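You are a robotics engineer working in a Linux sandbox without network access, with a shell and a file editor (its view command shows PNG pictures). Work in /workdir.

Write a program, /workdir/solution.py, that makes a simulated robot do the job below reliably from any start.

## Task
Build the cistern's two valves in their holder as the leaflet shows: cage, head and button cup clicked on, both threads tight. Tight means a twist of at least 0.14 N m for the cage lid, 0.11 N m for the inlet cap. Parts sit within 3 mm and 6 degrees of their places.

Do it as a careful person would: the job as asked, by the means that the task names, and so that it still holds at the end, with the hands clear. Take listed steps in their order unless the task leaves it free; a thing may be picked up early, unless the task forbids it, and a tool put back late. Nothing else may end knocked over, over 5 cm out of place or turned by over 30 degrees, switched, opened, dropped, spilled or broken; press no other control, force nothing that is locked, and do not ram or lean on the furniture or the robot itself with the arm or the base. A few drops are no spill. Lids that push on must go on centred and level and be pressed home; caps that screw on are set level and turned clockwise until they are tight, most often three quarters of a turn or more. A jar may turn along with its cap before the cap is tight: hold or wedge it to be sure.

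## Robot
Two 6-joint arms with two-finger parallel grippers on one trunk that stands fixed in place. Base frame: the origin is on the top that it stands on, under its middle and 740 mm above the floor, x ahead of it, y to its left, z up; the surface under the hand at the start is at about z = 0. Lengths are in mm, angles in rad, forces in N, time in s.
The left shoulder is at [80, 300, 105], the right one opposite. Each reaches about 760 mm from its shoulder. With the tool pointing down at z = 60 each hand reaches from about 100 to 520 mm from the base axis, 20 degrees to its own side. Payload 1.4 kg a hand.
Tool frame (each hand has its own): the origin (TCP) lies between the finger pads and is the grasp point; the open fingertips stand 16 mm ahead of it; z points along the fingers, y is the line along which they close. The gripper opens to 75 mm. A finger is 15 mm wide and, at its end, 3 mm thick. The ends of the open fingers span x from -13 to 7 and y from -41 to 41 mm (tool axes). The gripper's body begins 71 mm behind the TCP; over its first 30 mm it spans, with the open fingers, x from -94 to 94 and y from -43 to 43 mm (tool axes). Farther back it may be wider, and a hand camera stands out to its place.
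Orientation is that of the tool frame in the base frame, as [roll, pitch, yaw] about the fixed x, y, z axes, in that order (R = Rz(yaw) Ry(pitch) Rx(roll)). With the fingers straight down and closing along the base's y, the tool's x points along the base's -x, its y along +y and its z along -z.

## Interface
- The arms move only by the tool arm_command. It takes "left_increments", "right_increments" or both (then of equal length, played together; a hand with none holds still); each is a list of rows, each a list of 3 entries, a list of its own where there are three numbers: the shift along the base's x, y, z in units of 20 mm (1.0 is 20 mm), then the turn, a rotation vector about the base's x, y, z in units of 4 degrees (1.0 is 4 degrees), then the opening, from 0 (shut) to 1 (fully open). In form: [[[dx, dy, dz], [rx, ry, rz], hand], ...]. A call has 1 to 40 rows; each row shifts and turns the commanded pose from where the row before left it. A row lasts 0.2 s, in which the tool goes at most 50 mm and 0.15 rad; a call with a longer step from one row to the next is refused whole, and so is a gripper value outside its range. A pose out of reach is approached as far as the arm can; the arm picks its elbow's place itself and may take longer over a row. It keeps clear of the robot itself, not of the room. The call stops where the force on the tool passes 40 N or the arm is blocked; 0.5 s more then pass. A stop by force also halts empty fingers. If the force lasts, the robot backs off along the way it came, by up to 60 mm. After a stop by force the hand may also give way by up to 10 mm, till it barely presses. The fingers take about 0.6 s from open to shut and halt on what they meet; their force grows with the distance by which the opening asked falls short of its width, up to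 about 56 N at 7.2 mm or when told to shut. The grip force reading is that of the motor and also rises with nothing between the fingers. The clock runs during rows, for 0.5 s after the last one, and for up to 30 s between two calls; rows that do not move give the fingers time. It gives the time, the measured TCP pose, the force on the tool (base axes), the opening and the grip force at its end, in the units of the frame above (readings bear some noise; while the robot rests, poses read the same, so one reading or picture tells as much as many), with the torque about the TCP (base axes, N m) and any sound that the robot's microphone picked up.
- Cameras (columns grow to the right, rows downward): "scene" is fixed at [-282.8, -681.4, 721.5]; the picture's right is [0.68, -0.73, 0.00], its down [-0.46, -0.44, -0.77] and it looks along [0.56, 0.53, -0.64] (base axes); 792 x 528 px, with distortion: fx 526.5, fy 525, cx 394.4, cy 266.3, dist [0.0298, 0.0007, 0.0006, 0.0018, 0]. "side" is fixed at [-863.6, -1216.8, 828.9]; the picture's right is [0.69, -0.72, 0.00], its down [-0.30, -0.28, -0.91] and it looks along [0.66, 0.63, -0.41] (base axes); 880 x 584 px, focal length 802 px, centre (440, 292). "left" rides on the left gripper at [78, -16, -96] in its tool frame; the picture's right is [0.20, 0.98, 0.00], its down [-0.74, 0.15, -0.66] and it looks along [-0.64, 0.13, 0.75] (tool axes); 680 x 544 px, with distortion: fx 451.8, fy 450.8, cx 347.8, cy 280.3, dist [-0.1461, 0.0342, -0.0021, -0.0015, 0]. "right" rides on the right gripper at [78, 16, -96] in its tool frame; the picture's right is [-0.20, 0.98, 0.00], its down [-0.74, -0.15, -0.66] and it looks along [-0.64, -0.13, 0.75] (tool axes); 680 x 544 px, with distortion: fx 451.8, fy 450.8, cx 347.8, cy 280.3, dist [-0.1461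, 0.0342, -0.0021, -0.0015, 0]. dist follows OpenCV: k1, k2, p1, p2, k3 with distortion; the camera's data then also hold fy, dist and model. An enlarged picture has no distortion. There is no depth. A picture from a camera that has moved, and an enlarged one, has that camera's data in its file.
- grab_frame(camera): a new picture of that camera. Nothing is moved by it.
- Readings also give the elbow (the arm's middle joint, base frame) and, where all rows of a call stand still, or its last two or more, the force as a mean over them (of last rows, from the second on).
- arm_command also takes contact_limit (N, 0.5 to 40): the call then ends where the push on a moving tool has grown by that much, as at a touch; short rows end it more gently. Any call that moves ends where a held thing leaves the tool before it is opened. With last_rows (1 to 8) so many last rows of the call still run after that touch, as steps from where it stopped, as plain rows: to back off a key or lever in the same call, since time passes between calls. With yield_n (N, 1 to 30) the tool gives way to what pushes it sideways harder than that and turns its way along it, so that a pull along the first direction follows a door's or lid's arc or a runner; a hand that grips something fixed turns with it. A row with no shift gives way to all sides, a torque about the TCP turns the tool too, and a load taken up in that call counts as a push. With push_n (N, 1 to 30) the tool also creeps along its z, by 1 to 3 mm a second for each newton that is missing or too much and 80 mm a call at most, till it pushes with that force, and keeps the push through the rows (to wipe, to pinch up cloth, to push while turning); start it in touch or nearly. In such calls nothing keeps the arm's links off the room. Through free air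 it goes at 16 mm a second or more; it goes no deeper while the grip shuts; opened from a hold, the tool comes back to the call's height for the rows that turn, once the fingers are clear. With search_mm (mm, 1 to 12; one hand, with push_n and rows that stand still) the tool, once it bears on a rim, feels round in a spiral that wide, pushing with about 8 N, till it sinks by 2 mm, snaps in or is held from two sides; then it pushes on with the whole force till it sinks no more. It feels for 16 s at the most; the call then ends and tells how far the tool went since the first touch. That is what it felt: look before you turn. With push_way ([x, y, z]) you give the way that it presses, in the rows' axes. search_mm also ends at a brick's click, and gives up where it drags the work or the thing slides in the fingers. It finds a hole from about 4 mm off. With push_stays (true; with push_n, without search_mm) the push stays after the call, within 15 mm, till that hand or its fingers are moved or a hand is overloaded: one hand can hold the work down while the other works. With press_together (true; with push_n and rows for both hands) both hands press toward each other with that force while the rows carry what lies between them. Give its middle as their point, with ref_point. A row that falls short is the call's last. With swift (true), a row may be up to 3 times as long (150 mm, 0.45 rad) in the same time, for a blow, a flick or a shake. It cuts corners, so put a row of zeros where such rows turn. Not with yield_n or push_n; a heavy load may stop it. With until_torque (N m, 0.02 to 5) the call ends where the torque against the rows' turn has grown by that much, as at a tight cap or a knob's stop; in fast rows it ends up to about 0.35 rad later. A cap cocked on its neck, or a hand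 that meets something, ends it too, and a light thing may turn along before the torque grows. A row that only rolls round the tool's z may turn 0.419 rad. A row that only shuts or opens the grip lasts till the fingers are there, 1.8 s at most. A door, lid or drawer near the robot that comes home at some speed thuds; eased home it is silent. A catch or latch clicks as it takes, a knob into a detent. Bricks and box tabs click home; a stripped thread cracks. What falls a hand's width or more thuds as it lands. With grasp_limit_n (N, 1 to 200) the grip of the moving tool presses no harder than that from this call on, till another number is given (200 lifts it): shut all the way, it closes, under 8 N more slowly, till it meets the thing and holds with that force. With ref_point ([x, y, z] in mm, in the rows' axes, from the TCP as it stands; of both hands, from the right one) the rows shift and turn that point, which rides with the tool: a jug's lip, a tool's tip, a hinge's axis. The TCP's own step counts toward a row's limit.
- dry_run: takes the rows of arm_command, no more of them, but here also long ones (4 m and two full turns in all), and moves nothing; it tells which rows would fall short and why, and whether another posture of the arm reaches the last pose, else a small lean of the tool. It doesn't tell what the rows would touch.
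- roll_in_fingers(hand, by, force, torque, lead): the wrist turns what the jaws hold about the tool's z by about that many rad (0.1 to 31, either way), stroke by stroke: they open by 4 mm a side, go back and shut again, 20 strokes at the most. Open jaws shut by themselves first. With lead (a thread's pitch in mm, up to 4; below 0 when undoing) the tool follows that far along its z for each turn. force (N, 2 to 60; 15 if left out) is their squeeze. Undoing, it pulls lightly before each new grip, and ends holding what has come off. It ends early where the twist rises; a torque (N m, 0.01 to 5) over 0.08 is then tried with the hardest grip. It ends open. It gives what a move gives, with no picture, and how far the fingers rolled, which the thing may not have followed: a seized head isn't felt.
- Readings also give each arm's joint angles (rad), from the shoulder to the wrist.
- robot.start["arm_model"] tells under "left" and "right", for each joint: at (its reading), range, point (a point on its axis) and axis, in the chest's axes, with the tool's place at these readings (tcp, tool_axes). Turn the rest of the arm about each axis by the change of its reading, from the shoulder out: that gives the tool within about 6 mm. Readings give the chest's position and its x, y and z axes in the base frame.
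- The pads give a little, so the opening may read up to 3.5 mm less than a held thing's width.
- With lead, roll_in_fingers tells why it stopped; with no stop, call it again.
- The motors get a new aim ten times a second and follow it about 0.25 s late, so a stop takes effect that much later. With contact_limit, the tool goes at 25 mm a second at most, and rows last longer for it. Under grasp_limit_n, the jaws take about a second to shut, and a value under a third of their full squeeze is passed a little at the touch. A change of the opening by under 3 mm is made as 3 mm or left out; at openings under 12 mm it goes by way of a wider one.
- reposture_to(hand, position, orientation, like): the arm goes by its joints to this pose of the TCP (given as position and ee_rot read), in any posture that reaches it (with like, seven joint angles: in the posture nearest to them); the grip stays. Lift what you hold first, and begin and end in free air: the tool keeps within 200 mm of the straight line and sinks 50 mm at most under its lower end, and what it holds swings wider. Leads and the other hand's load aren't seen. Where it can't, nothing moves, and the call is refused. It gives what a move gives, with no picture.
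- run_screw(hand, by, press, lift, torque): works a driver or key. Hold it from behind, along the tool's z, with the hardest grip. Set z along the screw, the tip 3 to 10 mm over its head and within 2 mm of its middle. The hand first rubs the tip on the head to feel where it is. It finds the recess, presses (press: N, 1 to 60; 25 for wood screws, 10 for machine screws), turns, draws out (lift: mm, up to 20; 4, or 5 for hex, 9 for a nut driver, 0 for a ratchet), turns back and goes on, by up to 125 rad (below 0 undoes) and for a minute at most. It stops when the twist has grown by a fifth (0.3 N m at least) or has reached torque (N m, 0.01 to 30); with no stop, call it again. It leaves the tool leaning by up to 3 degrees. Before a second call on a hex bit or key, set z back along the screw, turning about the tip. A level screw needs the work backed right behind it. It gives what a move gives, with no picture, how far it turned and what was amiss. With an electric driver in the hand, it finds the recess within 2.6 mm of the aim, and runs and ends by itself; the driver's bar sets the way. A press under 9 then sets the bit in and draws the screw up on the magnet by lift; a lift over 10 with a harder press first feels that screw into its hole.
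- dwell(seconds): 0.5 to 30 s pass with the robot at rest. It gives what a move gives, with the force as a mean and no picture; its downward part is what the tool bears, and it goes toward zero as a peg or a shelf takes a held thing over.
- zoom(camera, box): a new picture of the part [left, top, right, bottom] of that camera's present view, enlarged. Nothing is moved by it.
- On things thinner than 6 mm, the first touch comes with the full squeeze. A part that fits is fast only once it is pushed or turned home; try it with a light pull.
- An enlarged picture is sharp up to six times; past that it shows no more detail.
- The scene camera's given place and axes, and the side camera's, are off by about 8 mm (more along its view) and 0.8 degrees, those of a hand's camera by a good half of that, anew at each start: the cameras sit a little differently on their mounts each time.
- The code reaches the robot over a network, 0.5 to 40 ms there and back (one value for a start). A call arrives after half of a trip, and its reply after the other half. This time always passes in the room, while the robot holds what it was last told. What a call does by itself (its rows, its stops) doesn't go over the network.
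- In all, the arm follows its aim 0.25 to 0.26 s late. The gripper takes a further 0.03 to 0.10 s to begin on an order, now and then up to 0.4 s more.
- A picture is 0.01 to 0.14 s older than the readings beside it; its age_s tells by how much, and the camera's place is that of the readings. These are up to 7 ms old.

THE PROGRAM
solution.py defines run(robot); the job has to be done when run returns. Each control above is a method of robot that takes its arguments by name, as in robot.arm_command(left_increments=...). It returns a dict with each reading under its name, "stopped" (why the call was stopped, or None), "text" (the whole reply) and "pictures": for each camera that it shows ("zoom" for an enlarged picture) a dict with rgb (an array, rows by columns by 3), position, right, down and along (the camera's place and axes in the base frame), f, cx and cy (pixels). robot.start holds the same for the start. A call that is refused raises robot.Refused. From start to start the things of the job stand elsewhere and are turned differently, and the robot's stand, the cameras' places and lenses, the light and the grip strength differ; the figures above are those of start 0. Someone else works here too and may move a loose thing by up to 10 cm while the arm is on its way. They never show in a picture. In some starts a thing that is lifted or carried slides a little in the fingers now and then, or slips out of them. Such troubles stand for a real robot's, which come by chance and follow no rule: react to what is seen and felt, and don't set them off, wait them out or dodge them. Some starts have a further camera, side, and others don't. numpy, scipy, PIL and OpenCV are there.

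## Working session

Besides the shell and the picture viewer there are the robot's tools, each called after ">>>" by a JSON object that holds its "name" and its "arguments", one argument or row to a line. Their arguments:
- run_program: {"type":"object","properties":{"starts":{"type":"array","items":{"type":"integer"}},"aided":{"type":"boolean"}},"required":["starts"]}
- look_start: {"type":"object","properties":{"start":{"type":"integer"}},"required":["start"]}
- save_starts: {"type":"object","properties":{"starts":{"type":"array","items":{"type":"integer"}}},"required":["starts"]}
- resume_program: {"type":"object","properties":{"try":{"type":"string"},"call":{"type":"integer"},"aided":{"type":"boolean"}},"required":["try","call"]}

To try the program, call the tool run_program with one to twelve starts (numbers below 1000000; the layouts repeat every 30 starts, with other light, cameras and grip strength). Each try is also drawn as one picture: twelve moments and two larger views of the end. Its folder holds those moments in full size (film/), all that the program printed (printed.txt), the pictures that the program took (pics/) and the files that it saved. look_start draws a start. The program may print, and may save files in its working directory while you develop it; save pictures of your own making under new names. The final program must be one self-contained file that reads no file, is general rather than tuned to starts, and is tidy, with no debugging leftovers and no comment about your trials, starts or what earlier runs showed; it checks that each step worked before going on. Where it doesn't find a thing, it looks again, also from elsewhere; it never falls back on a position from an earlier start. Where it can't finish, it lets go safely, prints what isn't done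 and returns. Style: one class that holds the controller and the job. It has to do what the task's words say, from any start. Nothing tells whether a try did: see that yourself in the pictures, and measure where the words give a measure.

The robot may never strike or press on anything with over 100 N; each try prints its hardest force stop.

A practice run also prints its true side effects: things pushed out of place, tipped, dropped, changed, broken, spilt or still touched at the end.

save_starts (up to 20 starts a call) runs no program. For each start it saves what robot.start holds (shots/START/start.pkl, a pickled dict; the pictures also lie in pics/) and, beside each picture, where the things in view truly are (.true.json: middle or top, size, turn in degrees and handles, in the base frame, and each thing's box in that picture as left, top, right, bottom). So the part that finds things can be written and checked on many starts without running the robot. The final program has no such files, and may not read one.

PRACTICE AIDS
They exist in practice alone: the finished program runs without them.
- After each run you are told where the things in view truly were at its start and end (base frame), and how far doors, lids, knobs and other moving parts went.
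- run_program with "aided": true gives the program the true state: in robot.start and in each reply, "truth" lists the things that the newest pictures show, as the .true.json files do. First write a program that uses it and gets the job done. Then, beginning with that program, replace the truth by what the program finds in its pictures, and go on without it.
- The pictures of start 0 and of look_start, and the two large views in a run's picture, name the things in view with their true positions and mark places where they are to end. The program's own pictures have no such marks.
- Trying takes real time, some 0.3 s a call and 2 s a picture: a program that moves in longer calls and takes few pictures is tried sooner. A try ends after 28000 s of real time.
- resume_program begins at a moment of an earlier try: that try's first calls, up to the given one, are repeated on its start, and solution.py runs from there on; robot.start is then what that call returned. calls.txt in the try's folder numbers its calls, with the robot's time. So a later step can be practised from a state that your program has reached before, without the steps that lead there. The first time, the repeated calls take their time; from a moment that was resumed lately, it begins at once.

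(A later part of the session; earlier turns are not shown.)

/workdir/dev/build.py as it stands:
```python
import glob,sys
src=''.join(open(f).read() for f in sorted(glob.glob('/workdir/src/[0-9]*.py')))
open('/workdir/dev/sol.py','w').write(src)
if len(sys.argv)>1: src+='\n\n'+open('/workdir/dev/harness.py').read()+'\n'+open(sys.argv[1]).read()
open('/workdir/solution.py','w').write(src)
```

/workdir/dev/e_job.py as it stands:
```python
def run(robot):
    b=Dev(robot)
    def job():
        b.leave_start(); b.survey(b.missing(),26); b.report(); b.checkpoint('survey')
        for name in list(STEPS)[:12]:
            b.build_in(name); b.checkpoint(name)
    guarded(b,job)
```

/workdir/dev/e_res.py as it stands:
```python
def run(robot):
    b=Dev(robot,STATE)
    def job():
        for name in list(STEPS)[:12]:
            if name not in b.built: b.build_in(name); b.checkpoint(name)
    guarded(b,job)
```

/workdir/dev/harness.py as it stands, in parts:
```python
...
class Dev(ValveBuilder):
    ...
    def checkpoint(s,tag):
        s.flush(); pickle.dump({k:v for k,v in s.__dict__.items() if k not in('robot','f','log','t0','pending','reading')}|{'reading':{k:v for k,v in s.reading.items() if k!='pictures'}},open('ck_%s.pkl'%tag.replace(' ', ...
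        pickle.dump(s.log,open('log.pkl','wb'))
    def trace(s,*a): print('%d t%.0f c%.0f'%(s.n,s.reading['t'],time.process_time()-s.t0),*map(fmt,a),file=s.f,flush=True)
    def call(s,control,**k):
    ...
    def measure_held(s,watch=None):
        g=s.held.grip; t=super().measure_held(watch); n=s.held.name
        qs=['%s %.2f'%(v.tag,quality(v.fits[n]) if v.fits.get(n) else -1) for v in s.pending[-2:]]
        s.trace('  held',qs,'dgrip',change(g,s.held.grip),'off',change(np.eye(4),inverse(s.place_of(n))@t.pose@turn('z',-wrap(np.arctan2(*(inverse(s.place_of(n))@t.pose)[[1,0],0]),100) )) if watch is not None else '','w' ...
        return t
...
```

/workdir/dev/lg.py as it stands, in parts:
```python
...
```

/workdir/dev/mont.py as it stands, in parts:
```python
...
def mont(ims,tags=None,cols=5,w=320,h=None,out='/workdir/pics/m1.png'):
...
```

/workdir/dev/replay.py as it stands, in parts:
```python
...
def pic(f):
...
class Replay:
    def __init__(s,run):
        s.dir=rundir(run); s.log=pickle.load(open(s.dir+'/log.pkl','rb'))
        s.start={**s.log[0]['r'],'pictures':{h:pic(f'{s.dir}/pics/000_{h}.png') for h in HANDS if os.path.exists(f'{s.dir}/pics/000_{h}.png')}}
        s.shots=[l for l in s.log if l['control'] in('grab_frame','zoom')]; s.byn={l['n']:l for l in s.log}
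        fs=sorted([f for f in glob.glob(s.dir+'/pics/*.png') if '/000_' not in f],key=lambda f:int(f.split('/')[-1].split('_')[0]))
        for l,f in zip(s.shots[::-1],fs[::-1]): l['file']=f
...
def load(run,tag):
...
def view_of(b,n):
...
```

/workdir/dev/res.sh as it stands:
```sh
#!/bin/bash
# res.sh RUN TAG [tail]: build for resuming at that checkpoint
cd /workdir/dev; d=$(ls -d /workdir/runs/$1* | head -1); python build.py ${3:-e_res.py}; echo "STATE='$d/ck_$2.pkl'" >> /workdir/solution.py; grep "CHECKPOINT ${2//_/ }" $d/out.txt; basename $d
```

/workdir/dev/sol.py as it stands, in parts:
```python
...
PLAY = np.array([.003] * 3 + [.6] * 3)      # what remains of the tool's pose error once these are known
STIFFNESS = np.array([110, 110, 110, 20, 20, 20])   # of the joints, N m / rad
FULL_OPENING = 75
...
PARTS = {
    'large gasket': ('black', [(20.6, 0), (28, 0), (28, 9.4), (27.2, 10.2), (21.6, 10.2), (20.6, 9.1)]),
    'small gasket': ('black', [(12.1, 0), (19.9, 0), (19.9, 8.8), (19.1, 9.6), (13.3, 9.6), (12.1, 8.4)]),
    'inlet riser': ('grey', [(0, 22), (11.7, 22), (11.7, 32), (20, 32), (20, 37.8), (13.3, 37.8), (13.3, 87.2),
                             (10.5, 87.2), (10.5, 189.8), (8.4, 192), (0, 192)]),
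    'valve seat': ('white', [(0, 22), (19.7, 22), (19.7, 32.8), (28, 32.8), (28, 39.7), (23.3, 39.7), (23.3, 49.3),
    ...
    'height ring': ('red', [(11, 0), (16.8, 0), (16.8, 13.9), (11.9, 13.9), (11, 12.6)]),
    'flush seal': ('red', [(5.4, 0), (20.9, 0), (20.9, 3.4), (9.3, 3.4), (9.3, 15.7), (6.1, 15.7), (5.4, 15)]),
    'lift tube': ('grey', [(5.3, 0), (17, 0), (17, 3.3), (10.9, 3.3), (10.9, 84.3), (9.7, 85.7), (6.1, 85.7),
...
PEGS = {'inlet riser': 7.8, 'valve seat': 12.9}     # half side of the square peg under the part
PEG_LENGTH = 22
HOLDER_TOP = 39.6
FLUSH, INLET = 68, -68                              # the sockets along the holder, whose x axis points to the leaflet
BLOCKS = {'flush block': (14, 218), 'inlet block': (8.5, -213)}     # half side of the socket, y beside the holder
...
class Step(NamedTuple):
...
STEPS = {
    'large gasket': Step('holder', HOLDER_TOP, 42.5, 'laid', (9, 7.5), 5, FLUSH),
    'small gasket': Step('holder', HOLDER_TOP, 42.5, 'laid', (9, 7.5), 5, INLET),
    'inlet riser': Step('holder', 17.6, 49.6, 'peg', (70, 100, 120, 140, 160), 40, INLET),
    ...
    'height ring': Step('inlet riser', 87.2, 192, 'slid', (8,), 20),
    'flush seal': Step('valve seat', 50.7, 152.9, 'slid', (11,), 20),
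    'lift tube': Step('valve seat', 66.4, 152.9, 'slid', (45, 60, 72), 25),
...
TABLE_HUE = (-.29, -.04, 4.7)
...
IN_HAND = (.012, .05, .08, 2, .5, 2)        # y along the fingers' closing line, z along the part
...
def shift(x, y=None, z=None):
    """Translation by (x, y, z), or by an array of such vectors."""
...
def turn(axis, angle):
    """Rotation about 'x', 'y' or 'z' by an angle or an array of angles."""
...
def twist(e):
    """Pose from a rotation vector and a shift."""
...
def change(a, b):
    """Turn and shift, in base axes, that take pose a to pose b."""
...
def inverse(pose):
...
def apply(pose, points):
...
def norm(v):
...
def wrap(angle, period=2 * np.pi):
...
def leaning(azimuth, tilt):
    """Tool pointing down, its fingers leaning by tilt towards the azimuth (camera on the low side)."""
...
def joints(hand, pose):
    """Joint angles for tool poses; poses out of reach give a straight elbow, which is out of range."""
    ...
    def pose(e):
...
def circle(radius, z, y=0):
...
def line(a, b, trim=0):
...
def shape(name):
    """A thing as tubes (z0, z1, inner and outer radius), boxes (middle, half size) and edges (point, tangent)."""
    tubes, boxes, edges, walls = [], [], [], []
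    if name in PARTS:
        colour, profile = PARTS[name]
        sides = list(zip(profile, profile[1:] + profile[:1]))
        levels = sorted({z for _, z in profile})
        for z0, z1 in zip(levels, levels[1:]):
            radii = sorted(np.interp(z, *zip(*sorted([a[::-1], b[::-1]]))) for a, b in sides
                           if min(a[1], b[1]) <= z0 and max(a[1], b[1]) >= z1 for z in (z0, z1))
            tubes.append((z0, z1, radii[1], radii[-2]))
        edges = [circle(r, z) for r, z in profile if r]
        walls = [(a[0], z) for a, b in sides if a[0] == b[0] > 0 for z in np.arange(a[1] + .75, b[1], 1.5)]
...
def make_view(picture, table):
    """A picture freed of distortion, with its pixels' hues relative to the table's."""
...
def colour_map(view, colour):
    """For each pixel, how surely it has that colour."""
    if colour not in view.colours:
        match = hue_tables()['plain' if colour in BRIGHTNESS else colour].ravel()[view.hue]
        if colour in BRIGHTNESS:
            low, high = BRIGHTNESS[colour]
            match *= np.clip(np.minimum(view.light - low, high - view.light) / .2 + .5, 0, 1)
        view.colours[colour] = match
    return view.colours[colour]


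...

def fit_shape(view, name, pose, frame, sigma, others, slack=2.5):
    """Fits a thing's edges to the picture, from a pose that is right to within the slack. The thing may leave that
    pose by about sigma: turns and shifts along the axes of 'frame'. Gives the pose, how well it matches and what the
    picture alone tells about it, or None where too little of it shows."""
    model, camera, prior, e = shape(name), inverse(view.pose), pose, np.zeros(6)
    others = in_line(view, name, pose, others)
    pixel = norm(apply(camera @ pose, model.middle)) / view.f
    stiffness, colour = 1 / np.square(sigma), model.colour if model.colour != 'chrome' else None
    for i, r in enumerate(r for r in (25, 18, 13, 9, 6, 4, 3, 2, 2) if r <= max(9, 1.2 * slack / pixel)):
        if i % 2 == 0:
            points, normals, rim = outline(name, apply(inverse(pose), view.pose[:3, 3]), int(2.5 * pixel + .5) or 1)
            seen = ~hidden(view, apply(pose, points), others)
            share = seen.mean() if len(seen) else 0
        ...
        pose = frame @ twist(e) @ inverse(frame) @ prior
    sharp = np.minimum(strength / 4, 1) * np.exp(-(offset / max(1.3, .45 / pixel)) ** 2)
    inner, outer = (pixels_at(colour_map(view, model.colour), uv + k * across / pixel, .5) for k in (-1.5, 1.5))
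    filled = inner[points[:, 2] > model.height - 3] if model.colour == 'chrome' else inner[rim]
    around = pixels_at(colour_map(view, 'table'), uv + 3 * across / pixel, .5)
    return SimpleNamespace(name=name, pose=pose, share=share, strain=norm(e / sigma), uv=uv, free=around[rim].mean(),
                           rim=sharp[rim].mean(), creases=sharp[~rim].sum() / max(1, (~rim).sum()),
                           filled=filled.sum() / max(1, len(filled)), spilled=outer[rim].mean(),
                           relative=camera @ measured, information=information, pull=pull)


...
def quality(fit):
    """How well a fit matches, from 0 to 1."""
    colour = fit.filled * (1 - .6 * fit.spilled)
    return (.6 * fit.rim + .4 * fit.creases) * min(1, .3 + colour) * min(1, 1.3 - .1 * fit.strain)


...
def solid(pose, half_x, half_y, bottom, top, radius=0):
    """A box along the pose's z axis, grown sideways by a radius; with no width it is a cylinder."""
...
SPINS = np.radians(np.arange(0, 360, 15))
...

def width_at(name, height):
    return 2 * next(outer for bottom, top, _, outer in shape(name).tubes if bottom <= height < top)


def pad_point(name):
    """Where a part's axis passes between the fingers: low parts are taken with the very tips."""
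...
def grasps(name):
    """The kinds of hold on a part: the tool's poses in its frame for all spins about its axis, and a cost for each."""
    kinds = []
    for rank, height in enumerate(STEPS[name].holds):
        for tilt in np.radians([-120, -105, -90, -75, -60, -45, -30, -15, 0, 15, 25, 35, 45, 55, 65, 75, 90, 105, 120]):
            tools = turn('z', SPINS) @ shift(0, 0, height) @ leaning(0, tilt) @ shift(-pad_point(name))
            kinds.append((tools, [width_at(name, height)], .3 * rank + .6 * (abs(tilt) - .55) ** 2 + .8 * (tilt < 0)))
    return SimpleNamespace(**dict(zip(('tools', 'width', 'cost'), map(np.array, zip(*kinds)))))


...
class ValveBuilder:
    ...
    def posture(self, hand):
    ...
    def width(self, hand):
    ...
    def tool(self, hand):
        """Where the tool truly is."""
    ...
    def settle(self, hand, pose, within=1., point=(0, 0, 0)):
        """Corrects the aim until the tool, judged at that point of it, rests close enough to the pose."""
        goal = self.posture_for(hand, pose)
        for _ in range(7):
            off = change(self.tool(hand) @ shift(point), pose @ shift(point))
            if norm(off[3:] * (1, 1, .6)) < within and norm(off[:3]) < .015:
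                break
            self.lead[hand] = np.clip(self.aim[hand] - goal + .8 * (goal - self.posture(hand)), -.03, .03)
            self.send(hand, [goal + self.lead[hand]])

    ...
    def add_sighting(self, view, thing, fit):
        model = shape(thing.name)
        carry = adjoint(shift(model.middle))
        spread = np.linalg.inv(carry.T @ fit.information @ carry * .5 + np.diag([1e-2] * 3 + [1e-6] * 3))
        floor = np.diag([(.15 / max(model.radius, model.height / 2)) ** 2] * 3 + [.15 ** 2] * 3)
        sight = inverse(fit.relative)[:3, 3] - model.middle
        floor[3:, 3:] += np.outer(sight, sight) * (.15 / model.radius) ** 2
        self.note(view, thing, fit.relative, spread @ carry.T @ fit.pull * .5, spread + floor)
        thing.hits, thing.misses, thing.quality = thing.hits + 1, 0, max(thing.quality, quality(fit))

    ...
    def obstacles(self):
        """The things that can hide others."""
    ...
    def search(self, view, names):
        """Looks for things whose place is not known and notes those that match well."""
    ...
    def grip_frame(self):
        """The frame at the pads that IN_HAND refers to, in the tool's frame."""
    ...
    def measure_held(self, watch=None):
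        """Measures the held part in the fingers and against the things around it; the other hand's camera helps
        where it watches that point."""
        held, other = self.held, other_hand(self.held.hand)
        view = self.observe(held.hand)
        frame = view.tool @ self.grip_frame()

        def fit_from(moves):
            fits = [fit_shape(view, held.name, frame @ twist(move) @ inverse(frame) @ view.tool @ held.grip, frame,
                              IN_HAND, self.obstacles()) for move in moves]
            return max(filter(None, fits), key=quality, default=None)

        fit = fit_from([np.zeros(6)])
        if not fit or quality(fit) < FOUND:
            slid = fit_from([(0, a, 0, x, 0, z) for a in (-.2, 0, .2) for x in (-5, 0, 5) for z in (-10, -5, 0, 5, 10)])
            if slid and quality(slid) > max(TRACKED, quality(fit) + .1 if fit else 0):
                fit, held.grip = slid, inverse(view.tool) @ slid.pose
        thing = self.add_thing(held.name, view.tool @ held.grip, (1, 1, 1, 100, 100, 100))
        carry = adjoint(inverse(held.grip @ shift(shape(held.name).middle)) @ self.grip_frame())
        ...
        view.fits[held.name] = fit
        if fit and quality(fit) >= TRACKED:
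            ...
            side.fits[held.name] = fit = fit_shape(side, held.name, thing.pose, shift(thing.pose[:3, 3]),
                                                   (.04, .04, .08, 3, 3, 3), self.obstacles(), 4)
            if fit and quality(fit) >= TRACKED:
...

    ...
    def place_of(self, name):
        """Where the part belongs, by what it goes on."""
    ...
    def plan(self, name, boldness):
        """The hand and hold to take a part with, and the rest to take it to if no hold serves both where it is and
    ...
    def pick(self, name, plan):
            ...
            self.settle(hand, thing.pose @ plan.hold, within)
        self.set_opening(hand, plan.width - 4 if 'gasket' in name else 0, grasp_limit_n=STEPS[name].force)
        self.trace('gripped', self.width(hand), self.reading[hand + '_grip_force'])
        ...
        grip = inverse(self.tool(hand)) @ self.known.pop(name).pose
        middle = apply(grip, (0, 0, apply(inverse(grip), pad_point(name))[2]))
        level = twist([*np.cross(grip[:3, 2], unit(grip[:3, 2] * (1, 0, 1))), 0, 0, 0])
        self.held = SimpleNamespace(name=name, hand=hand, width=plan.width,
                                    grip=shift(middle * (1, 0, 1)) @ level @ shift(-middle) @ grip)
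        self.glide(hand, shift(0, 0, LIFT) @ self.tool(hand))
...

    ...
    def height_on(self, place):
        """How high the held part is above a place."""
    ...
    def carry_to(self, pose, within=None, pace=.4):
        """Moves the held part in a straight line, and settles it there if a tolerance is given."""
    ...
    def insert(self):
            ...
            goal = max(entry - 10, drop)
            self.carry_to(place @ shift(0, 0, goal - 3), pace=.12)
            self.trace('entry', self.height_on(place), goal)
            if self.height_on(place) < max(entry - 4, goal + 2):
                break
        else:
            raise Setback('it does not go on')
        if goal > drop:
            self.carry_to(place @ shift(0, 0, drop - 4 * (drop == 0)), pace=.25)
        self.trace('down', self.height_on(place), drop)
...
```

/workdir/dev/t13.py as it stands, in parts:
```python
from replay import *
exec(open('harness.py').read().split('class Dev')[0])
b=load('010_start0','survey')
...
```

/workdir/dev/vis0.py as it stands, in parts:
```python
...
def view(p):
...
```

View /workdir/pics/m1.png

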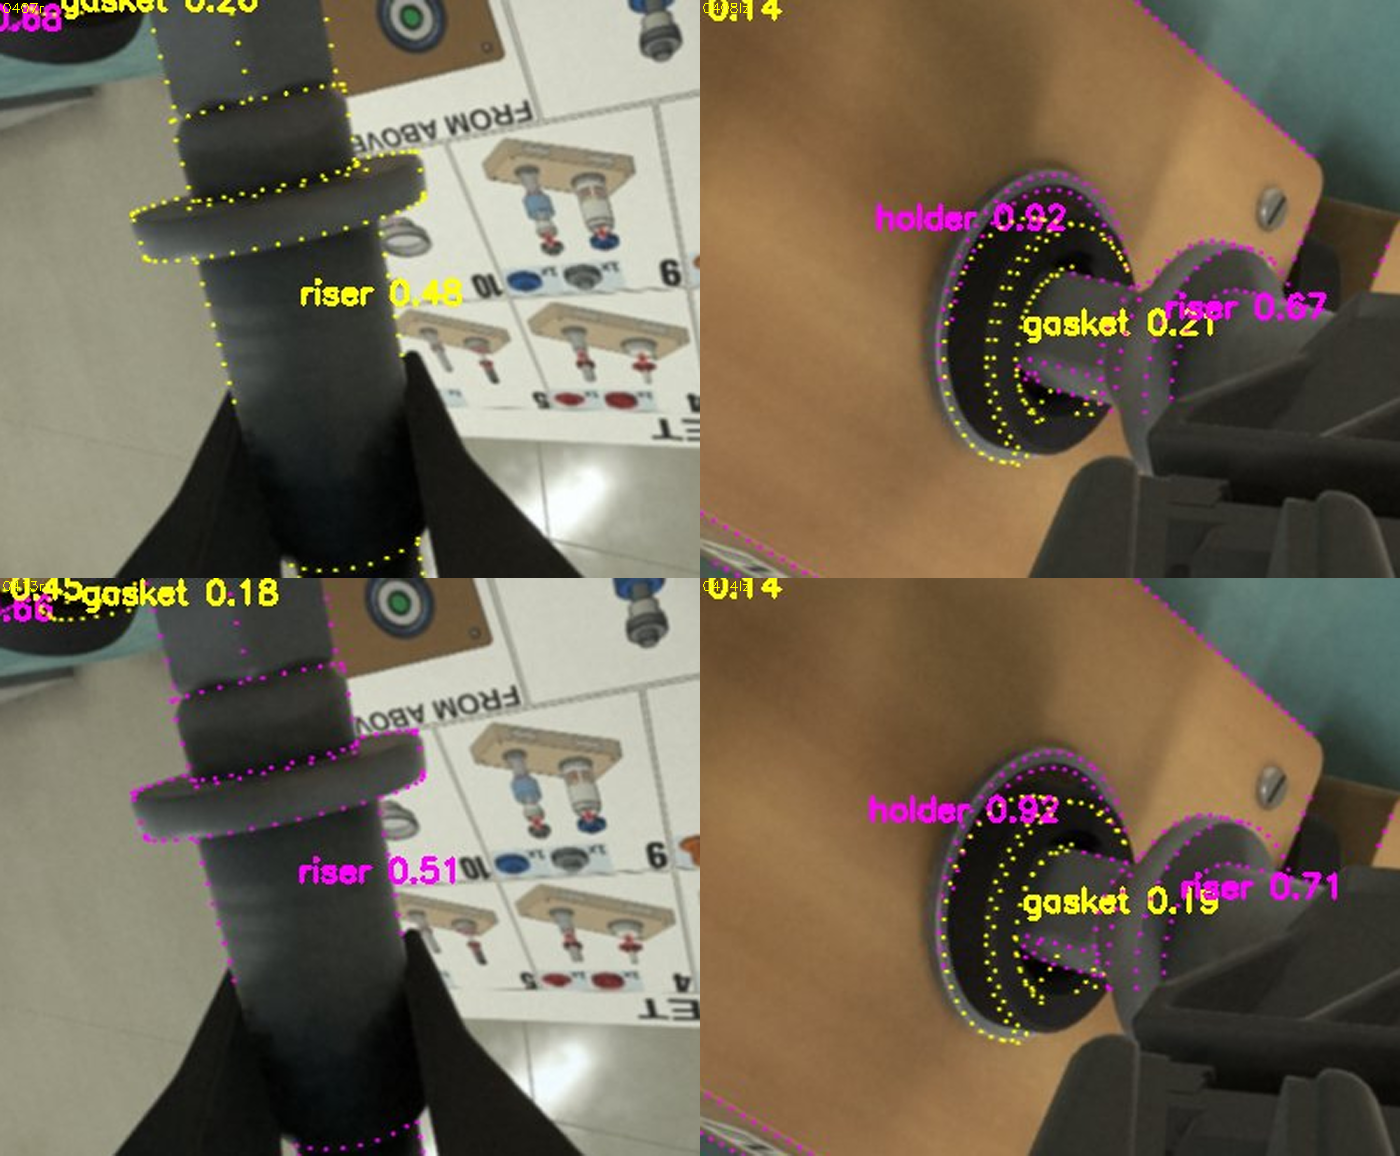

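```bash
cd /workdir/dev; python - <<'E'
from replay import *
R=Replay('012'); D=[]; prev=None
def Q(r,h): return joints(h,twist([*Rotation.from_euler('xyz',r[h+'_ee_rot']).as_rotvec(),*r[h+'_position']]))
h='right'
for l in R.log:
    if l['control']=='arm_command' and 'right_increments' in l['args']:
        q=Q(l['r'],h)
        if prev is not None and l['where'][-2] in('settle','glide') and 280<l['n']<583: D.append(np.r_[np.degrees(l['aim'][h]-prev[0]),np.degrees(q-prev[0]),np.degrees(l['aim'][h]-prev[1]),l['where'][-2]=='settle',l['n']>520])
        prev=q,l['aim'][h]
D=np.array(D); ims=[]
for j in range(6):
    im=np.full((400,400,3),255,np.uint8)
    for k in(-1,-.5,0,.5,1): cv2.line(im,(int(200+k*130),0),(int(200+k*130),400),(200,200,200)); cv2.line(im,(0,int(200+k*130)),(400,int(200+k*130)),(200,200,200))
    cv2.line(im,(0,400),(400,0),(200,200,200))
    for d in D: cv2.circle(im,(int(200+d[j]*130),int(200-d[6+j]*130)),2,((255,0,0) if d[-1] else (0,0,255)) if d[-2] else (0,170,0),-1)
    ims.append(im)
mont(ims,None,3,400)
for l in R.log:
    if 345<=l['n']<=360 and l['control']=='arm_command': print(l['n'],l['where'][-2],np.degrees(l['aim'][h]),np.degrees(Q(l['r'],h)))
E
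```

```text
345 settle [ 37.39  -8.98 137.01  11.98  67.57  52.72] [ 37.28  -9.12 137.35  10.86  67.54  51.96]
346 settle [ 37.31  -9.1  137.08  12.19  67.51  52.91] [ 37.19  -9.23 137.48  10.69  67.54  51.92]
347 settle [ 37.3   -9.13 137.05  12.54  67.46  53.13] [ 37.22  -9.3  137.53  10.78  67.47  52.35]
348 settle [ 37.27  -9.11 136.97  12.82  67.45  53.01] [ 37.12  -9.23 137.51  10.81  67.53  52.49]
349 settle [ 37.33  -9.15 136.92  12.85  67.41  52.78] [ 37.09  -9.38 137.61  10.71  67.36  52.44]
352 glide [ 37.33 -10.57 139.35   7.81  67.17  49.  ] [ 37.23 -10.38 139.53   6.57  67.3   49.13]
353 settle [ 37.3  -10.83 139.62   7.42  67.12  48.44] [ 37.15 -10.76 139.99   5.68  66.96  48.26]
354 settle [ 37.33 -10.79 139.52   7.75  67.34  48.57] [ 37.12 -10.82 139.89   5.99  66.86  48.42]
355 settle [ 37.39 -10.7  139.51   7.81  67.63  48.58] [ 37.25 -10.86 140.07   5.6   66.85  48.01]
356 settle [ 37.34 -10.57 139.35   7.81  67.93  48.92] [ 37.11 -10.86 140.05   5.63  66.94  48.19]
357 settle [ 37.4  -10.45 139.21   7.81  68.17  49.1 ] [ 37.16 -10.71 139.88   5.97  67.05  48.5 ]
358 settle [ 37.42 -10.44 139.2    7.81  68.31  49.05] [ 37.14 -10.82 139.99   5.74  66.96  48.25]
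359 settle [ 37.46 -10.35 139.11   7.81  68.53  49.19] [ 37.43 -10.43 139.65   6.64  67.42  49.42]
```

View /workdir/pics/m1.png

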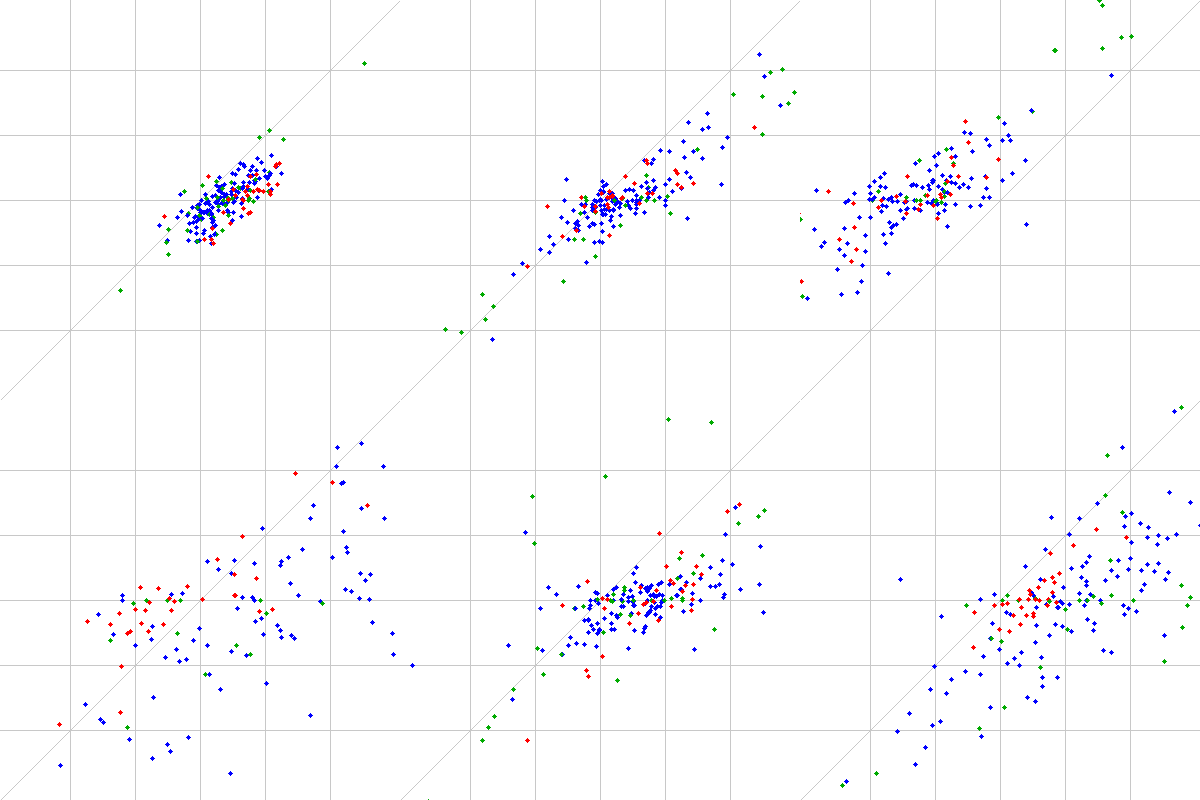

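```bash
cd /workdir/dev; python - <<'E'
from replay import *
R=Replay('012'); h='right'
def Q(r,h): return joints(h,twist([*Rotation.from_euler('xyz',r[h+'_ee_rot']).as_rotvec(),*r[h+'_position']]))
pa=None
for l in R.log:
    if 531<=l['n']<=563:
        a=np.degrees(l['aim'][h]); q=np.degrees(Q(l['r'],h))
        if pa is not None: print(l['n'],l['where'][-2][:6],'%.2f'%l['r']['t'],'daim',a-pa,'dq',q-pq,'a-q',a-q)
        pa,pq=a,q
E
```

```text
Traceback (most recent call last):
  File "<stdin>", line 7, in <module>
  File "<stdin>", line 3, in Q
KeyError: 'right_ee_rot'
```

```bash
cd /workdir/dev; python - <<'E'
from replay import *
R=Replay('012'); h='right'
print(R.byn[531]['r'])
def Q(r,h): return joints(h,twist([*Rotation.from_euler('xyz',r[h+'_ee_rot']).as_rotvec(),*r[h+'_position']]))
pa=None; M=None
for l in R.log:
    if 531<=l['n']<=573 and l['control']!='zoom':
        a=np.degrees(l['aim'][h])
        if l['control']=='grab_frame':
            p=pic(l['file']); print('   pic',np.array(p['position']),p.get('age_s')); continue
        q=np.degrees(Q(l['r'],h))
        if pa is not None: print(l['n'],l['where'][-2][:6],'%.1f'%l['r']['t'],'da',a-pa,'dq',q-pq,'a-q',a-q)
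        pa,pq=a,q
E
```

```text
{'stopped': None, 'text': '3.81 times; it has an f, cx and cy of its own', '3.81 times; it has an f, cx and cy of its own': ''}
533 settle 597.6 da [ 0.14 -0.05 -0.02 -0.51  0.1   0.13] dq [ 0.04  0.18 -0.14 -0.16 -0.18  0.15] a-q [ 0.24  0.01 -0.34 -0.7   0.41  0.19]
534 settle 598.3 da [ 0.11 -0.19  0.1  -0.38  0.25  0.01] dq [ 0.07 -0.24  0.44 -0.96  0.11 -0.12] a-q [ 0.28  0.06 -0.68 -0.12  0.54  0.32]
535 settle 599.1 da [ 0.06 -0.   -0.25  0.39  0.16  0.11] dq [-0.07 -0.04 -0.06  0.2  -0.08 -0.02] a-q [ 0.4   0.09 -0.88  0.07  0.78  0.45]
   pic [ 261.4 -118.7  186.7] 0.039
538 glide 600.5 da [-0.19 -0.19  0.23 -0.22 -0.52 -0.43] dq [0. 0. 0. 0. 0. 0.] a-q [ 0.22 -0.1  -0.64 -0.15  0.26  0.02]
   pic [ 261.4 -118.7  186.7] 0.019
541 glide 601.9 da [-0.04 -0.02  0.02 -0.02 -0.12 -0.09] dq [-0.24 -0.3   0.3  -0.26 -0.62 -0.29] a-q [ 0.41  0.18 -0.93  0.08  0.75  0.23]
   pic [ 260.8 -119.9  186.9] 0.027
544 glide 603.2 da [ 0.11 -0.02  2.34 -2.23  0.51  0.62] dq [ 0.07 -0.2   2.55 -2.2   0.69  0.3 ] a-q [ 0.46  0.36 -1.14  0.06  0.57  0.54]
545 settle 604.0 da [ 0.16  0.24 -0.42  0.22  0.06  0.2 ] dq [ 0.28  0.12 -0.1   0.03  0.36  0.55] a-q [ 0.33  0.48 -1.46  0.24  0.27  0.2 ]
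546 settle 604.7 da [-0.07  0.15 -0.34  0.19 -0.23 -0.24] dq [ 0.08  0.1  -0.34  0.17 -0.06 -0.04] a-q [ 0.18  0.53 -1.46  0.27  0.1   0.  ]
547 settle 605.5 da [-0.14  0.07 -0.07  0.06 -0.18 -0.2 ] dq [-0.3   0.2  -0.63  0.49 -0.59 -0.37] a-q [ 0.34  0.4  -0.89 -0.16  0.5   0.16]
548 settle 606.2 da [ 0.1  -0.09  0.44 -0.33  0.29  0.09] dq [ 0.08 -0.03  0.04 -0.08  0.19 -0.12] a-q [ 0.37  0.33 -0.5  -0.42  0.59  0.38]
549 settle 606.9 da [ 0.04 -0.07  0.4  -0.27  0.13  0.19] dq [ 0.07  0.13  0.17 -0.19  0.12  0.42] a-q [ 0.35  0.14 -0.28 -0.5   0.6   0.14]
550 settle 607.7 da [-0.01 -0.17  0.26 -0.12  0.03 -0.15] dq [-0.   -0.05  0.31 -0.1   0.07 -0.23] a-q [ 0.34  0.01 -0.33 -0.52  0.57  0.22]
551 settle 608.4 da [-0.01 -0.13  0.01 -0.04 -0.02  0.03] dq [ 0.01 -0.05  0.18 -0.26 -0.05 -0.11] a-q [ 0.32 -0.07 -0.5  -0.3   0.6   0.37]
   pic [ 260.8 -118.7  176.2] 0.026
554 glide 609.8 da [ 0.06  0.04  0.08 -0.21 -0.05 -0.1 ] dq [ 0.01 -0.1   0.13 -0.03  0.01  0.01] a-q [ 0.37  0.06 -0.55 -0.48  0.54  0.26]
555 settle 610.5 da [ 0.02  0.01 -0.17  0.02 -0.03  0.04] dq [ 0.18  0.07 -0.1   0.09  0.26  0.09] a-q [ 0.21  0.01 -0.62 -0.55  0.25  0.2 ]
556 settle 611.2 da [-0.12 -0.04 -0.09 -0.05 -0.23 -0.04] dq [-0.22 -0.09  0.18 -0.51 -0.43 -0.06] a-q [ 0.31  0.05 -0.89 -0.09  0.45  0.22]
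557 settle 612.0 da [ 0.05  0.03 -0.23  0.36  0.11  0.01] dq [ 0.1   0.02 -0.02  0.03  0.13  0.07] a-q [ 0.26  0.06 -1.1   0.23  0.44  0.16]
558 settle 612.7 da [-0.03  0.01 -0.22  0.33  0.01 -0.05] dq [-0.18 -0.27  0.07 -0.07 -0.16 -0.12] a-q [ 0.42  0.35 -1.39  0.63  0.61  0.23]
559 settle 613.6 da [ 0.12  0.23 -0.27  0.39  0.14  0.04] dq [ 0.04  0.23 -0.63  0.9   0.26  0.  ] a-q [ 0.5   0.35 -1.03  0.12  0.48  0.27]
560 settle 614.3 da [ 0.09  0.05  0.23 -0.34 -0.07  0.04] dq [ 0.28  0.05  0.03 -0.08 -0.01 -0.01] a-q [ 0.31  0.35 -0.82 -0.14  0.42  0.31]
561 settle 615.0 da [-0.13  0.01  0.21 -0.27 -0.06  0.05] dq [-0.1   0.05 -0.03 -0.08 -0.02 -0.05] a-q [ 0.28  0.31 -0.58 -0.33  0.37  0.41]
   pic [ 261.1 -118.2  178.3] 0.048
564 glide 616.3 da [ 0.09  0.04 -0.03  0.08  0.12  0.27] dq [0. 0. 0. 0. 0. 0.] a-q [ 0.37  0.36 -0.61 -0.25  0.49  0.68]
565 settle 617.1 da [ 0.02  0.01  0.21 -0.14  0.05  0.3 ] dq [-0.1   0.28  0.14 -0.24  0.15  0.48] a-q [ 0.49  0.08 -0.54 -0.15  0.39  0.49]
566 settle 617.8 da [ 0.1  -0.22  0.1   0.05 -0.08 -0.09] dq [0.25 0.02 0.02 0.11 0.1  0.06] a-q [ 0.33 -0.16 -0.47 -0.2   0.21  0.35]
567 settle 618.5 da [-0.11 -0.24  0.08 -0.03 -0.16 -0.13] dq [ 0.01 -0.05  0.04  0.01  0.    0.  ] a-q [ 0.22 -0.35 -0.42 -0.24  0.05  0.21]
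568 settle 619.3 da [-0.11 -0.2   0.05 -0.04 -0.16 -0.14] dq [-0.33 -0.51  0.32 -0.19 -0.54 -0.24] a-q [ 0.44 -0.05 -0.7  -0.09  0.44  0.32]
569 settle 620.0 da [ 0.16  0.21 -0.21  0.11  0.28  0.06] dq [ 0.12  0.01 -0.01  0.    0.01  0.01] a-q [ 0.47  0.15 -0.9   0.02  0.71  0.37]
570 settle 620.8 da [ 0.06  0.2  -0.2   0.11  0.27  0.05] dq [ 0.12  0.3  -0.38  0.31  0.68  0.13] a-q [ 0.41  0.05 -0.73 -0.18  0.3   0.29]
571 settle 621.5 da [-0.04 -0.04  0.1  -0.14 -0.27 -0.05] dq [ 0.03  0.05 -0.08  0.09  0.01  0.04] a-q [ 0.34 -0.04 -0.55 -0.41  0.01  0.19]
   pic [ 260.3 -117.5  177.2] 0.034
```

```bash
cd /workdir/dev; python - <<'E'
from replay import *
R=Replay('012'); h='right'; b=load('012','valve_seat')
print([k for k in R.byn[533]['r'] if 'joint' in k], R.byn[533]['r']['right_joint angles']); print([l for l in R.byn[533]['r']['text'].split('\n') if 'right' in l and ('joint' in l or 'rot' in l or 'posit' in l)])
def P(r,h): return twist([*Rotation.from_euler('xyz',r[h+'_ee_rot']).as_rotvec(),*r[h+'_position']])
for l in R.log:
    if 533<=l['n']<=563 and l['control']!='zoom':
        a=np.degrees(l['aim'][h])
        if l['control']=='grab_frame':
            v=make_view(pic(l['file']),np.array(TABLE_HUE)); print('   pic-q',np.degrees(joints(h,v.pose@b.stated_mount[h]))-q); continue
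        q=np.degrees(joints(h,P(l['r'],h))); j=np.degrees(np.delete(l['r'][h+'_joint angles'],2))
        print(l['n'],'j-q',j-q,'a-j',a-j)
E
```

```text
['left_joint angles', 'right_joint angles', "right joints allow a turn about the tool's z of"] [0.613, -0.133, 0.0, 1.913, 0.555, 1.763, 0.257]
['right_position: [383.3, -98.1, 178.1]', 'right_ee_rot: [3.061, 0.82, -2.901]', 'right_joint angles: [0.613, -0.133, 0.0, 1.913, 0.555, 1.763, 0.257]', "right joints allow a turn about the tool's z of: [1.745, -2.443]"]
533 j-q [ 0.03 -0.07  0.09 -0.07 90.07  0.1 ] a-j [  0.21   0.08  -0.42  -0.63 -89.66   0.09]
534 j-q [ 0.02  0.11 -0.07 -0.02 90.07  0.11] a-j [  0.26  -0.05  -0.61  -0.1  -89.53   0.22]
535 j-q [ 0.03  0.03 -0.01  0.01 90.15  0.01] a-j [  0.37   0.06  -0.87   0.06 -89.37   0.44]
   pic-q [-0.02  0.01  0.05 -0.03  0.13  0.03]
538 j-q [ 0.03  0.03 -0.01  0.01 90.15  0.12] a-j [  0.19  -0.13  -0.63  -0.16 -89.9   -0.1 ]
   pic-q [-0.02  0.01  0.05 -0.03  0.13  0.03]
541 j-q [ 0.04  0.05 -0.09  0.15 90.03  0.13] a-j [  0.37   0.13  -0.84  -0.07 -89.27   0.09]
   pic-q [0.   0.02 0.   0.11 0.11 0.07]
544 j-q [-0.03  0.02  0.06 -0.05 89.97  0.  ] a-j [  0.49   0.34  -1.2    0.11 -89.39   0.54]
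545 j-q [-0.08  0.02 -0.07  0.14 89.89 -0.03] a-j [  0.41   0.46  -1.38   0.1  -89.63   0.23]
546 j-q [-0.11  0.04 -0.02 -0.02 89.96  0.01] a-j [  0.28   0.49  -1.43   0.29 -89.86  -0.01]
547 j-q [ 0.03  0.01  0.03 -0.05 89.97 -0.02] a-j [  0.32   0.39  -0.93  -0.11 -89.47   0.19]
548 j-q [ 0.06  0.03  0.05 -0.03 89.95 -0.01] a-j [  0.31   0.3   -0.55  -0.38 -89.36   0.39]
549 j-q [-0.    0.02 -0.01  0.04 89.94 -0.03] a-j [  0.35   0.12  -0.27  -0.54 -89.34   0.18]
550 j-q [-0.    0.07 -0.04  0.03 89.99  0.02] a-j [  0.34  -0.06  -0.29  -0.55 -89.42   0.2 ]
551 j-q [-0.01  0.    0.01  0.11 90.04  0.02] a-j [  0.33  -0.08  -0.51  -0.41 -89.44   0.35]
   pic-q [ 0.    0.02 -0.02  0.1   0.08  0.  ]
554 j-q [ 0.04 -0.01 -0.06  0.03 90.03  0.01] a-j [  0.33   0.08  -0.49  -0.51 -89.49   0.25]
555 j-q [-0.03  0.03  0.04 -0.07 89.95  0.03] a-j [  0.24  -0.03  -0.66  -0.49 -89.69   0.17]
556 j-q [ 0.02  0.   -0.02  0.04 90.09 -0.03] a-j [  0.29   0.05  -0.87  -0.14 -89.64   0.25]
557 j-q [-0.03 -0.01  0.    0.01 89.96  0.01] a-j [  0.29   0.07  -1.1    0.22 -89.53   0.14]
558 j-q [-0.02  0.09 -0.07  0.08 90.01  0.02] a-j [  0.44   0.26  -1.32   0.55 -89.4    0.21]
559 j-q [-0.05  0.03 -0.01 -0.02 89.98  0.02] a-j [  0.56   0.32  -1.02   0.14 -89.49   0.25]
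560 j-q [-0.04 -0.01 -0.04  0.06 89.99  0.02] a-j [  0.36   0.37  -0.78  -0.2  -89.57   0.29]
561 j-q [-0.06 -0.06 -0.01  0.02 90.   -0.05] a-j [  0.34   0.38  -0.57  -0.36 -89.63   0.45]
   pic-q [-0.04  0.02 -0.04  0.04  0.06  0.01]
```

```bash
cd /workdir
python - <<'E'
def sub(p,*pairs):
    s=open(p).read()
    for a,b in zip(pairs[::2],pairs[1::2]):
        assert s.count(a)==1,(p,a,s.count(a)); s=s.replace(a,b)
    open(p,'w').write(s)
open('/workdir/dev/ed.py','w').write('''def sub(p,*pairs):
    p='/workdir/src/'+__import__('glob').glob(p+'*.py',root_dir='/workdir/src')[0]; s=open(p).read()
    for a,b in zip(pairs[::2],pairs[1::2]):
        assert s.count(a)==1,(p,a,s.count(a)); s=s.replace(a,b)
    open(p,'w').write(s)
def method(p,name,text):
    "replaces a whole method/function"
    import re
    p='/workdir/src/'+__import__('glob').glob(p+'*.py',root_dir='/workdir/src')[0]; s=open(p).read()
    m=re.search(r'^( *)def %s\\(.*?(?=^\\1(?:def |# ---|@|class )|^[^ \\n]|\\Z)'%name,s,re.S|re.M); assert m,name
    old=m.group(0); tail=old[len(old.rstrip('\\n')):]
    open(p,'w').write(s[:m.start()]+(text.strip('\\n')+tail if text else '')+s[m.end():])
''')
E
cd dev; python - <<'E'
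from ed import *
sub('1',"np.array([110, 110, 110, 20, 20, 20])","np.array([80, 80, 80, 10, 10, 10])",
"[(20.6, 0), (28, 0), (28, 9.4), (27.2, 10.2), (21.6, 10.2), (20.6, 9.1)]","[(20.6, 0), (28, 0), (28, 9), (26.8, 10.2), (20.6, 10.2)]",
"[(12.1, 0), (19.9, 0), (19.9, 8.8), (19.1, 9.6), (13.3, 9.6), (12.1, 8.4)]","[(12.1, 0), (19.9, 0), (19.9, 8.5), (18.7, 9.7), (12.1, 9.7)]",
"PEG_LENGTH = 22\n","PEG_LENGTH = 22\nGASKETS = ('large gasket', 'small gasket')          # soft rings, taken by their wall\n",
"'laid', (9, 7.5), 5, FLUSH","'laid', (9,), 10, FLUSH","'laid', (9, 7.5), 5, INLET","'laid', (9,), 10, INLET",
"'slid', (11,), 20","'slid', (11,), 5")
sub('2',"def fit_shape(view, name, pose, frame, sigma, others, slack=2.5):","def fit_shape(view, name, pose, frame, sigma, others, slack=2.5, squash=np.eye(4)):",
"model, camera, prior, e = shape(name), inverse(view.pose), pose, np.zeros(6)","model, camera, prior, e = shape(name), inverse(view.pose) @ squash, pose, np.zeros(6)",
"relative=camera @ measured","relative=inverse(view.pose) @ measured",
"match *= np.clip(np.minimum(view.light - low, high - view.light) / .2 + .5, 0, 1)",
"match *= np.clip((view.light - low) / .2 + .5, .35, 1) * np.clip((high - view.light) / .2 + .5, 0, 1)")
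sub('3',"min(1, .3 + colour)","min(1, .4 + colour)",
"""    if name in PARTS:
        return [solid(pose, 0, 0, *drum)""","""    if name in GASKETS:
        bottom, top, inner, outer = shape(name).tubes[0]
        return [solid(pose @ shift(p[:3]), 0, 0, 0, shape(name).height, (outer - inner) / 2)
                for p in circle((inner + outer) / 2, 0)[::5]]
    if name in PARTS:
        return [solid(pose, 0, 0, *drum)""")
method('3','width_at','''
def grip_spans(name, height):
    """Where the fingers can close on a part at that height: middle and width, across its axis."""
    inner, outer = next((inner, outer) for _, top, inner, outer in shape(name).tubes if height < top)
    return [(side * (inner + outer) / 2, outer - inner) for side in (-1, 1)] if name in GASKETS else [(0, 2 * outer)]
''')
sub('3',"""            tools = turn('z', SPINS) @ shift(0, 0, height) @ leaning(0, tilt) @ shift(-pad_point(name))
            kinds.append((tools, [width_at(name, height)], .3 * rank + .6 * (abs(tilt) - .55) ** 2 + .8 * (tilt < 0)))
""","""            for middle, width in grip_spans(name, height):
                tools = turn('z', SPINS) @ shift(0, middle, height) @ leaning(0, tilt) @ shift(-pad_point(name))
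                kinds.append((tools, [width], .3 * rank + .6 * (abs(tilt) - .55) ** 2 + .8 * (tilt < 0)))
""")
sub('1',"'laid', (9,), 10, FLUSH","'laid', (8.4,), 10, FLUSH","'laid', (9,), 10, INLET","'laid', (8.4,), 10, INLET")
E
python build.py; cat > t14.py <<'E'
from replay import *
b=load('012','height_ring'); b.robot.start['pictures']=b.pics0
b.known.pop('flush seal'); b.known.pop('large gasket')
b.reading.update(b.robot.byn[631]['r'])
v=view_of(b,632); 
for tilt in [45]:
    grip=inverse(shift(0,0,11)@leaning(0,np.radians(tilt))@shift(-1,0,-10))
    b.held=SimpleNamespace(name='flush seal',hand='right',grip=grip,width=18.6)
    for s in (1,.95,.92,.89,.86,.83,.8):
        frame=v.tool@b.grip_frame(); S=v.tool@np.diag([1,s,1,1])@inverse(v.tool); g=grip
        for k in range(3):
            f=fit_shape(v,'flush seal',v.tool@g,frame,IN_HAND,[],squash=S); g=inverse(v.tool)@f.pose
        print(s,'%.2f %.2f'%(f.rim,f.creases),change(grip,g)*(57,57,57,1,1,1))
E
python t14.py
```

```text
1 0.54 0.61 [-0.39  1.72  0.41  1.66 -0.48 -2.05]
0.95 0.71 0.70 [ 0.49 -1.61  1.65 -1.8   0.04  3.13]
0.92 0.89 0.71 [ 1.39 -1.15  1.   -2.03 -0.96  3.96]
0.89 0.94 0.73 [-1.74 -0.55 -2.24 -0.11 -0.38  0.7 ]
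0.86 0.90 0.85 [ 1.48 -0.24  0.89  1.49  0.15 -2.08]
0.83 0.82 0.78 [ 3.51  0.33  2.84  3.44  0.84 -5.52]
0.8 0.66 0.75 [-0.12  0.85 -1.95  3.25 -0.17 -4.69]
```

```bash
cd /workdir/dev; python - <<'E'
from ed import *
sub('1',"PEG_LENGTH = 22\n","PEG_LENGTH = 22\nSOFT = ('flush seal',)                              # squashed by the fingers\n")
sub('5',"""        frame = view.tool @ self.grip_frame()

        def fit_from(moves):
            fits = [fit_shape(view, held.name, frame @ twist(move) @ inverse(frame) @ view.tool @ held.grip, frame,
                              IN_HAND, self.obstacles()) for move in moves]
""","""        frame = view.tool @ self.grip_frame()
        narrowed = min(1, (self.width(held.hand) + .5) / held.width) if held.name in SOFT else 1
        squash = view.tool @ np.diag([1, narrowed, 1, 1]) @ inverse(view.tool)

        def fit_from(moves):
            fits = [fit_shape(view, held.name, frame @ twist(move) @ inverse(frame) @ view.tool @ held.grip, frame,
                              IN_HAND, self.obstacles(), squash=squash) for move in moves]
""","(.04, .04, .08, 3, 3, 3), self.obstacles(), 4)","(.04, .04, .08, 3, 3, 3), self.obstacles(), 4, squash)",
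"np.outer(sight, sight) * (.15 / model.radius) ** 2","np.outer(sight, sight) * ((.5 if thing.name in SOFT else .15) / model.radius) ** 2")
sub('4',"for _ in range(7):","for _ in range(5):","np.clip(self.aim[hand] - goal + .8 * (goal - self.posture(hand)), -.03, .03)","np.clip(self.aim[hand] - goal + .6 * (goal - self.posture(hand)), -.035, .035)")
sub('7',"plan.width - 4 if 'gasket' in name else 0","0",
"""        middle = apply(grip, (0, 0, apply(inverse(grip), pad_point(name))[2]))
""","""        middle = apply(grip, (0, 0, apply(inverse(grip), pad_point(name))[2]))
        centred = middle * (1, 0, 1) + inverse(plan.hold)[:3, 3] * (0, 1, 0)
""","shift(middle * (1, 0, 1)) @ level","shift(centred) @ level")
sub('7',"""            self.carry_to(place @ shift(0, 0, goal - 3), pace=.12)
            self.trace('entry', self.height_on(place), goal)
""","""            self.carry_to(place @ shift(2 * (step.joint == 'peg'), 0, goal - 3 + 7 * (step.joint == 'peg')), pace=.12)
            self.trace('entry', self.height_on(place), goal)
            if step.joint == 'peg':
                self.checkpoint('rim' + name[0])
                self.call('arm_command', **{hand + '_increments': [[[0] * 3, [0] * 3, 0]] * 3}, push_n=8, push_way=[0, 0, -1], search_mm=4)
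                self.trace('searched', self.height_on(place))
                self.call('arm_command', **{hand + '_increments': [[[0] * 3, [0] * 3, 0]] * 3})
                self.trace('rested', self.height_on(place))
                self.aim[hand] = self.posture(hand)
""")
sub('7',"""        if goal > drop:
""","""        if goal > drop:
""")
s=open('harness.py').read()
s=s.replace("s.trace('  held',qs,'dgrip',change(g,s.held.grip),'off',change(np.eye(4),inverse(s.place_of(n))@t.pose@turn('z',-wrap(np.arctan2(*(inverse(s.place_of(n))@t.pose)[[1,0],0]),100) )) if watch is not None else '','w',s.width(s.held.hand))",
"d=change(g,s.held.grip); o=change(np.eye(4),inverse(s.place_of(n))@t.pose@turn('z',-np.arctan2(*(inverse(s.place_of(n))@t.pose)[[1,0],0])))\n        s.trace(' held',*qs,'dg %.1fd %.1f'%(np.degrees(norm(d[:3])),norm(d[3:])),'off %.1fd %.1f %.1f %.1f'%(np.degrees(norm(o[:2])),*o[3:]) if watch is not None else '')")
s=s.replace("print('%d t%.0f c%.0f'%(s.n,s.reading['t'],time.process_time()-s.t0),*map(fmt,a)","print(s.n,*map(fmt,a)").replace("s.trace('CHECKPOINT',tag)","s.trace('CHECKPOINT',tag,'t%.0f c%.0f'%(s.reading['t'],time.process_time()-s.t0))")
open('harness.py','w').write(s)
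E
sed -i 's/\[:12\]/[:N]/' e_res.py e_job.py; echo 'N=6' >> e_res.py; ./res.sh 011 survey
```

```text
20 t34 c6 CHECKPOINT survey
011_start0
```

>>> {"name": "resume_program", "arguments": {
  "try": "011_start0",
  "call": 20
}}

```text
start 0: the program ran to its end; ended at 154 s after 128 calls; force stops 0; side effects: cv washer is still touched; picture: runs/013_start0/film.png
truly, at the start (base frame, mm): large gasket middle [198.0, -135.0, 6.0], turned -62.0 degrees; valve seat middle [247.0, 14.0, 77.0], turned 14.0 degrees; flush seal middle [334.0, 36.0, 8.0], turned -93.0 degrees; lift tube middle [415.0, 126.0, 43.0], turned 67.0 degrees; flush float middle [440.0, 231.0, 18.0], turned -125.0 degrees; full flush ring middle [247.0, 126.0, 11.0], turned -36.0 degrees; half flush stud middle [319.0, 87.0, 16.0], turned 14.0 degrees; inlet riser middle [446.0, -315.0, 16.0], turned 94.0 degrees; inlet float middle [281.0, -268.0, 24.0], turned -86.0 degrees; inlet diaphragm middle [326.0, -367.0, 14.0], turned 156.0 degrees; valve cage middle [550.0, 87.0, 60.0], turned -113.0 degrees; cage lid middle [147.0, 3.0, 14.0], turned -155.0 degrees; button cup middle [182.0, 286.0, 14.0], turned 56.0 degrees; inlet head middle [468.0, -180.0, 19.0], turned 122.0 degrees; inlet cap middle [181.0, -568.0, 15.0], turned 107.0 degrees; riser holder middle [420.0, -385.0, 13.0], turned -90.0 degrees
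truly, at the end (base frame, mm): large gasket middle [389.0, -106.0, 47.0], turned -129.0 degrees; valve seat middle [247.0, 14.0, 77.0], turned 14.0 degrees; flush seal middle [334.0, 36.0, 8.0], turned -93.0 degrees; lift tube middle [415.0, 126.0, 43.0], turned 67.0 degrees; flush float middle [440.0, 231.0, 18.0], turned -125.0 degrees; full flush ring middle [247.0, 126.0, 11.0], turned -36.0 degrees; half flush stud middle [319.0, 87.0, 16.0], turned 14.0 degrees; small gasket middle [391.0, -241.0, 48.0], turned -174.0 degrees; inlet riser middle [446.0, -315.0, 16.0], turned 94.0 degrees; height ring middle [278.0, -131.0, 7.0], turned 122.0 degrees; inlet float middle [281.0, -268.0, 24.0], turned -86.0 degrees; inlet diaphragm middle [326.0, -367.0, 14.0], turned 156.0 degrees; valve cage middle [550.0, 87.0, 60.0], turned -113.0 degrees; cage lid middle [147.0, 3.0, 14.0], turned -155.0 degrees; button cup middle [182.0, 286.0, 14.0], turned 56.0 degrees; inlet head middle [468.0, -180.0, 19.0], turned 122.0 degrees
Setback('it does not go on')
```

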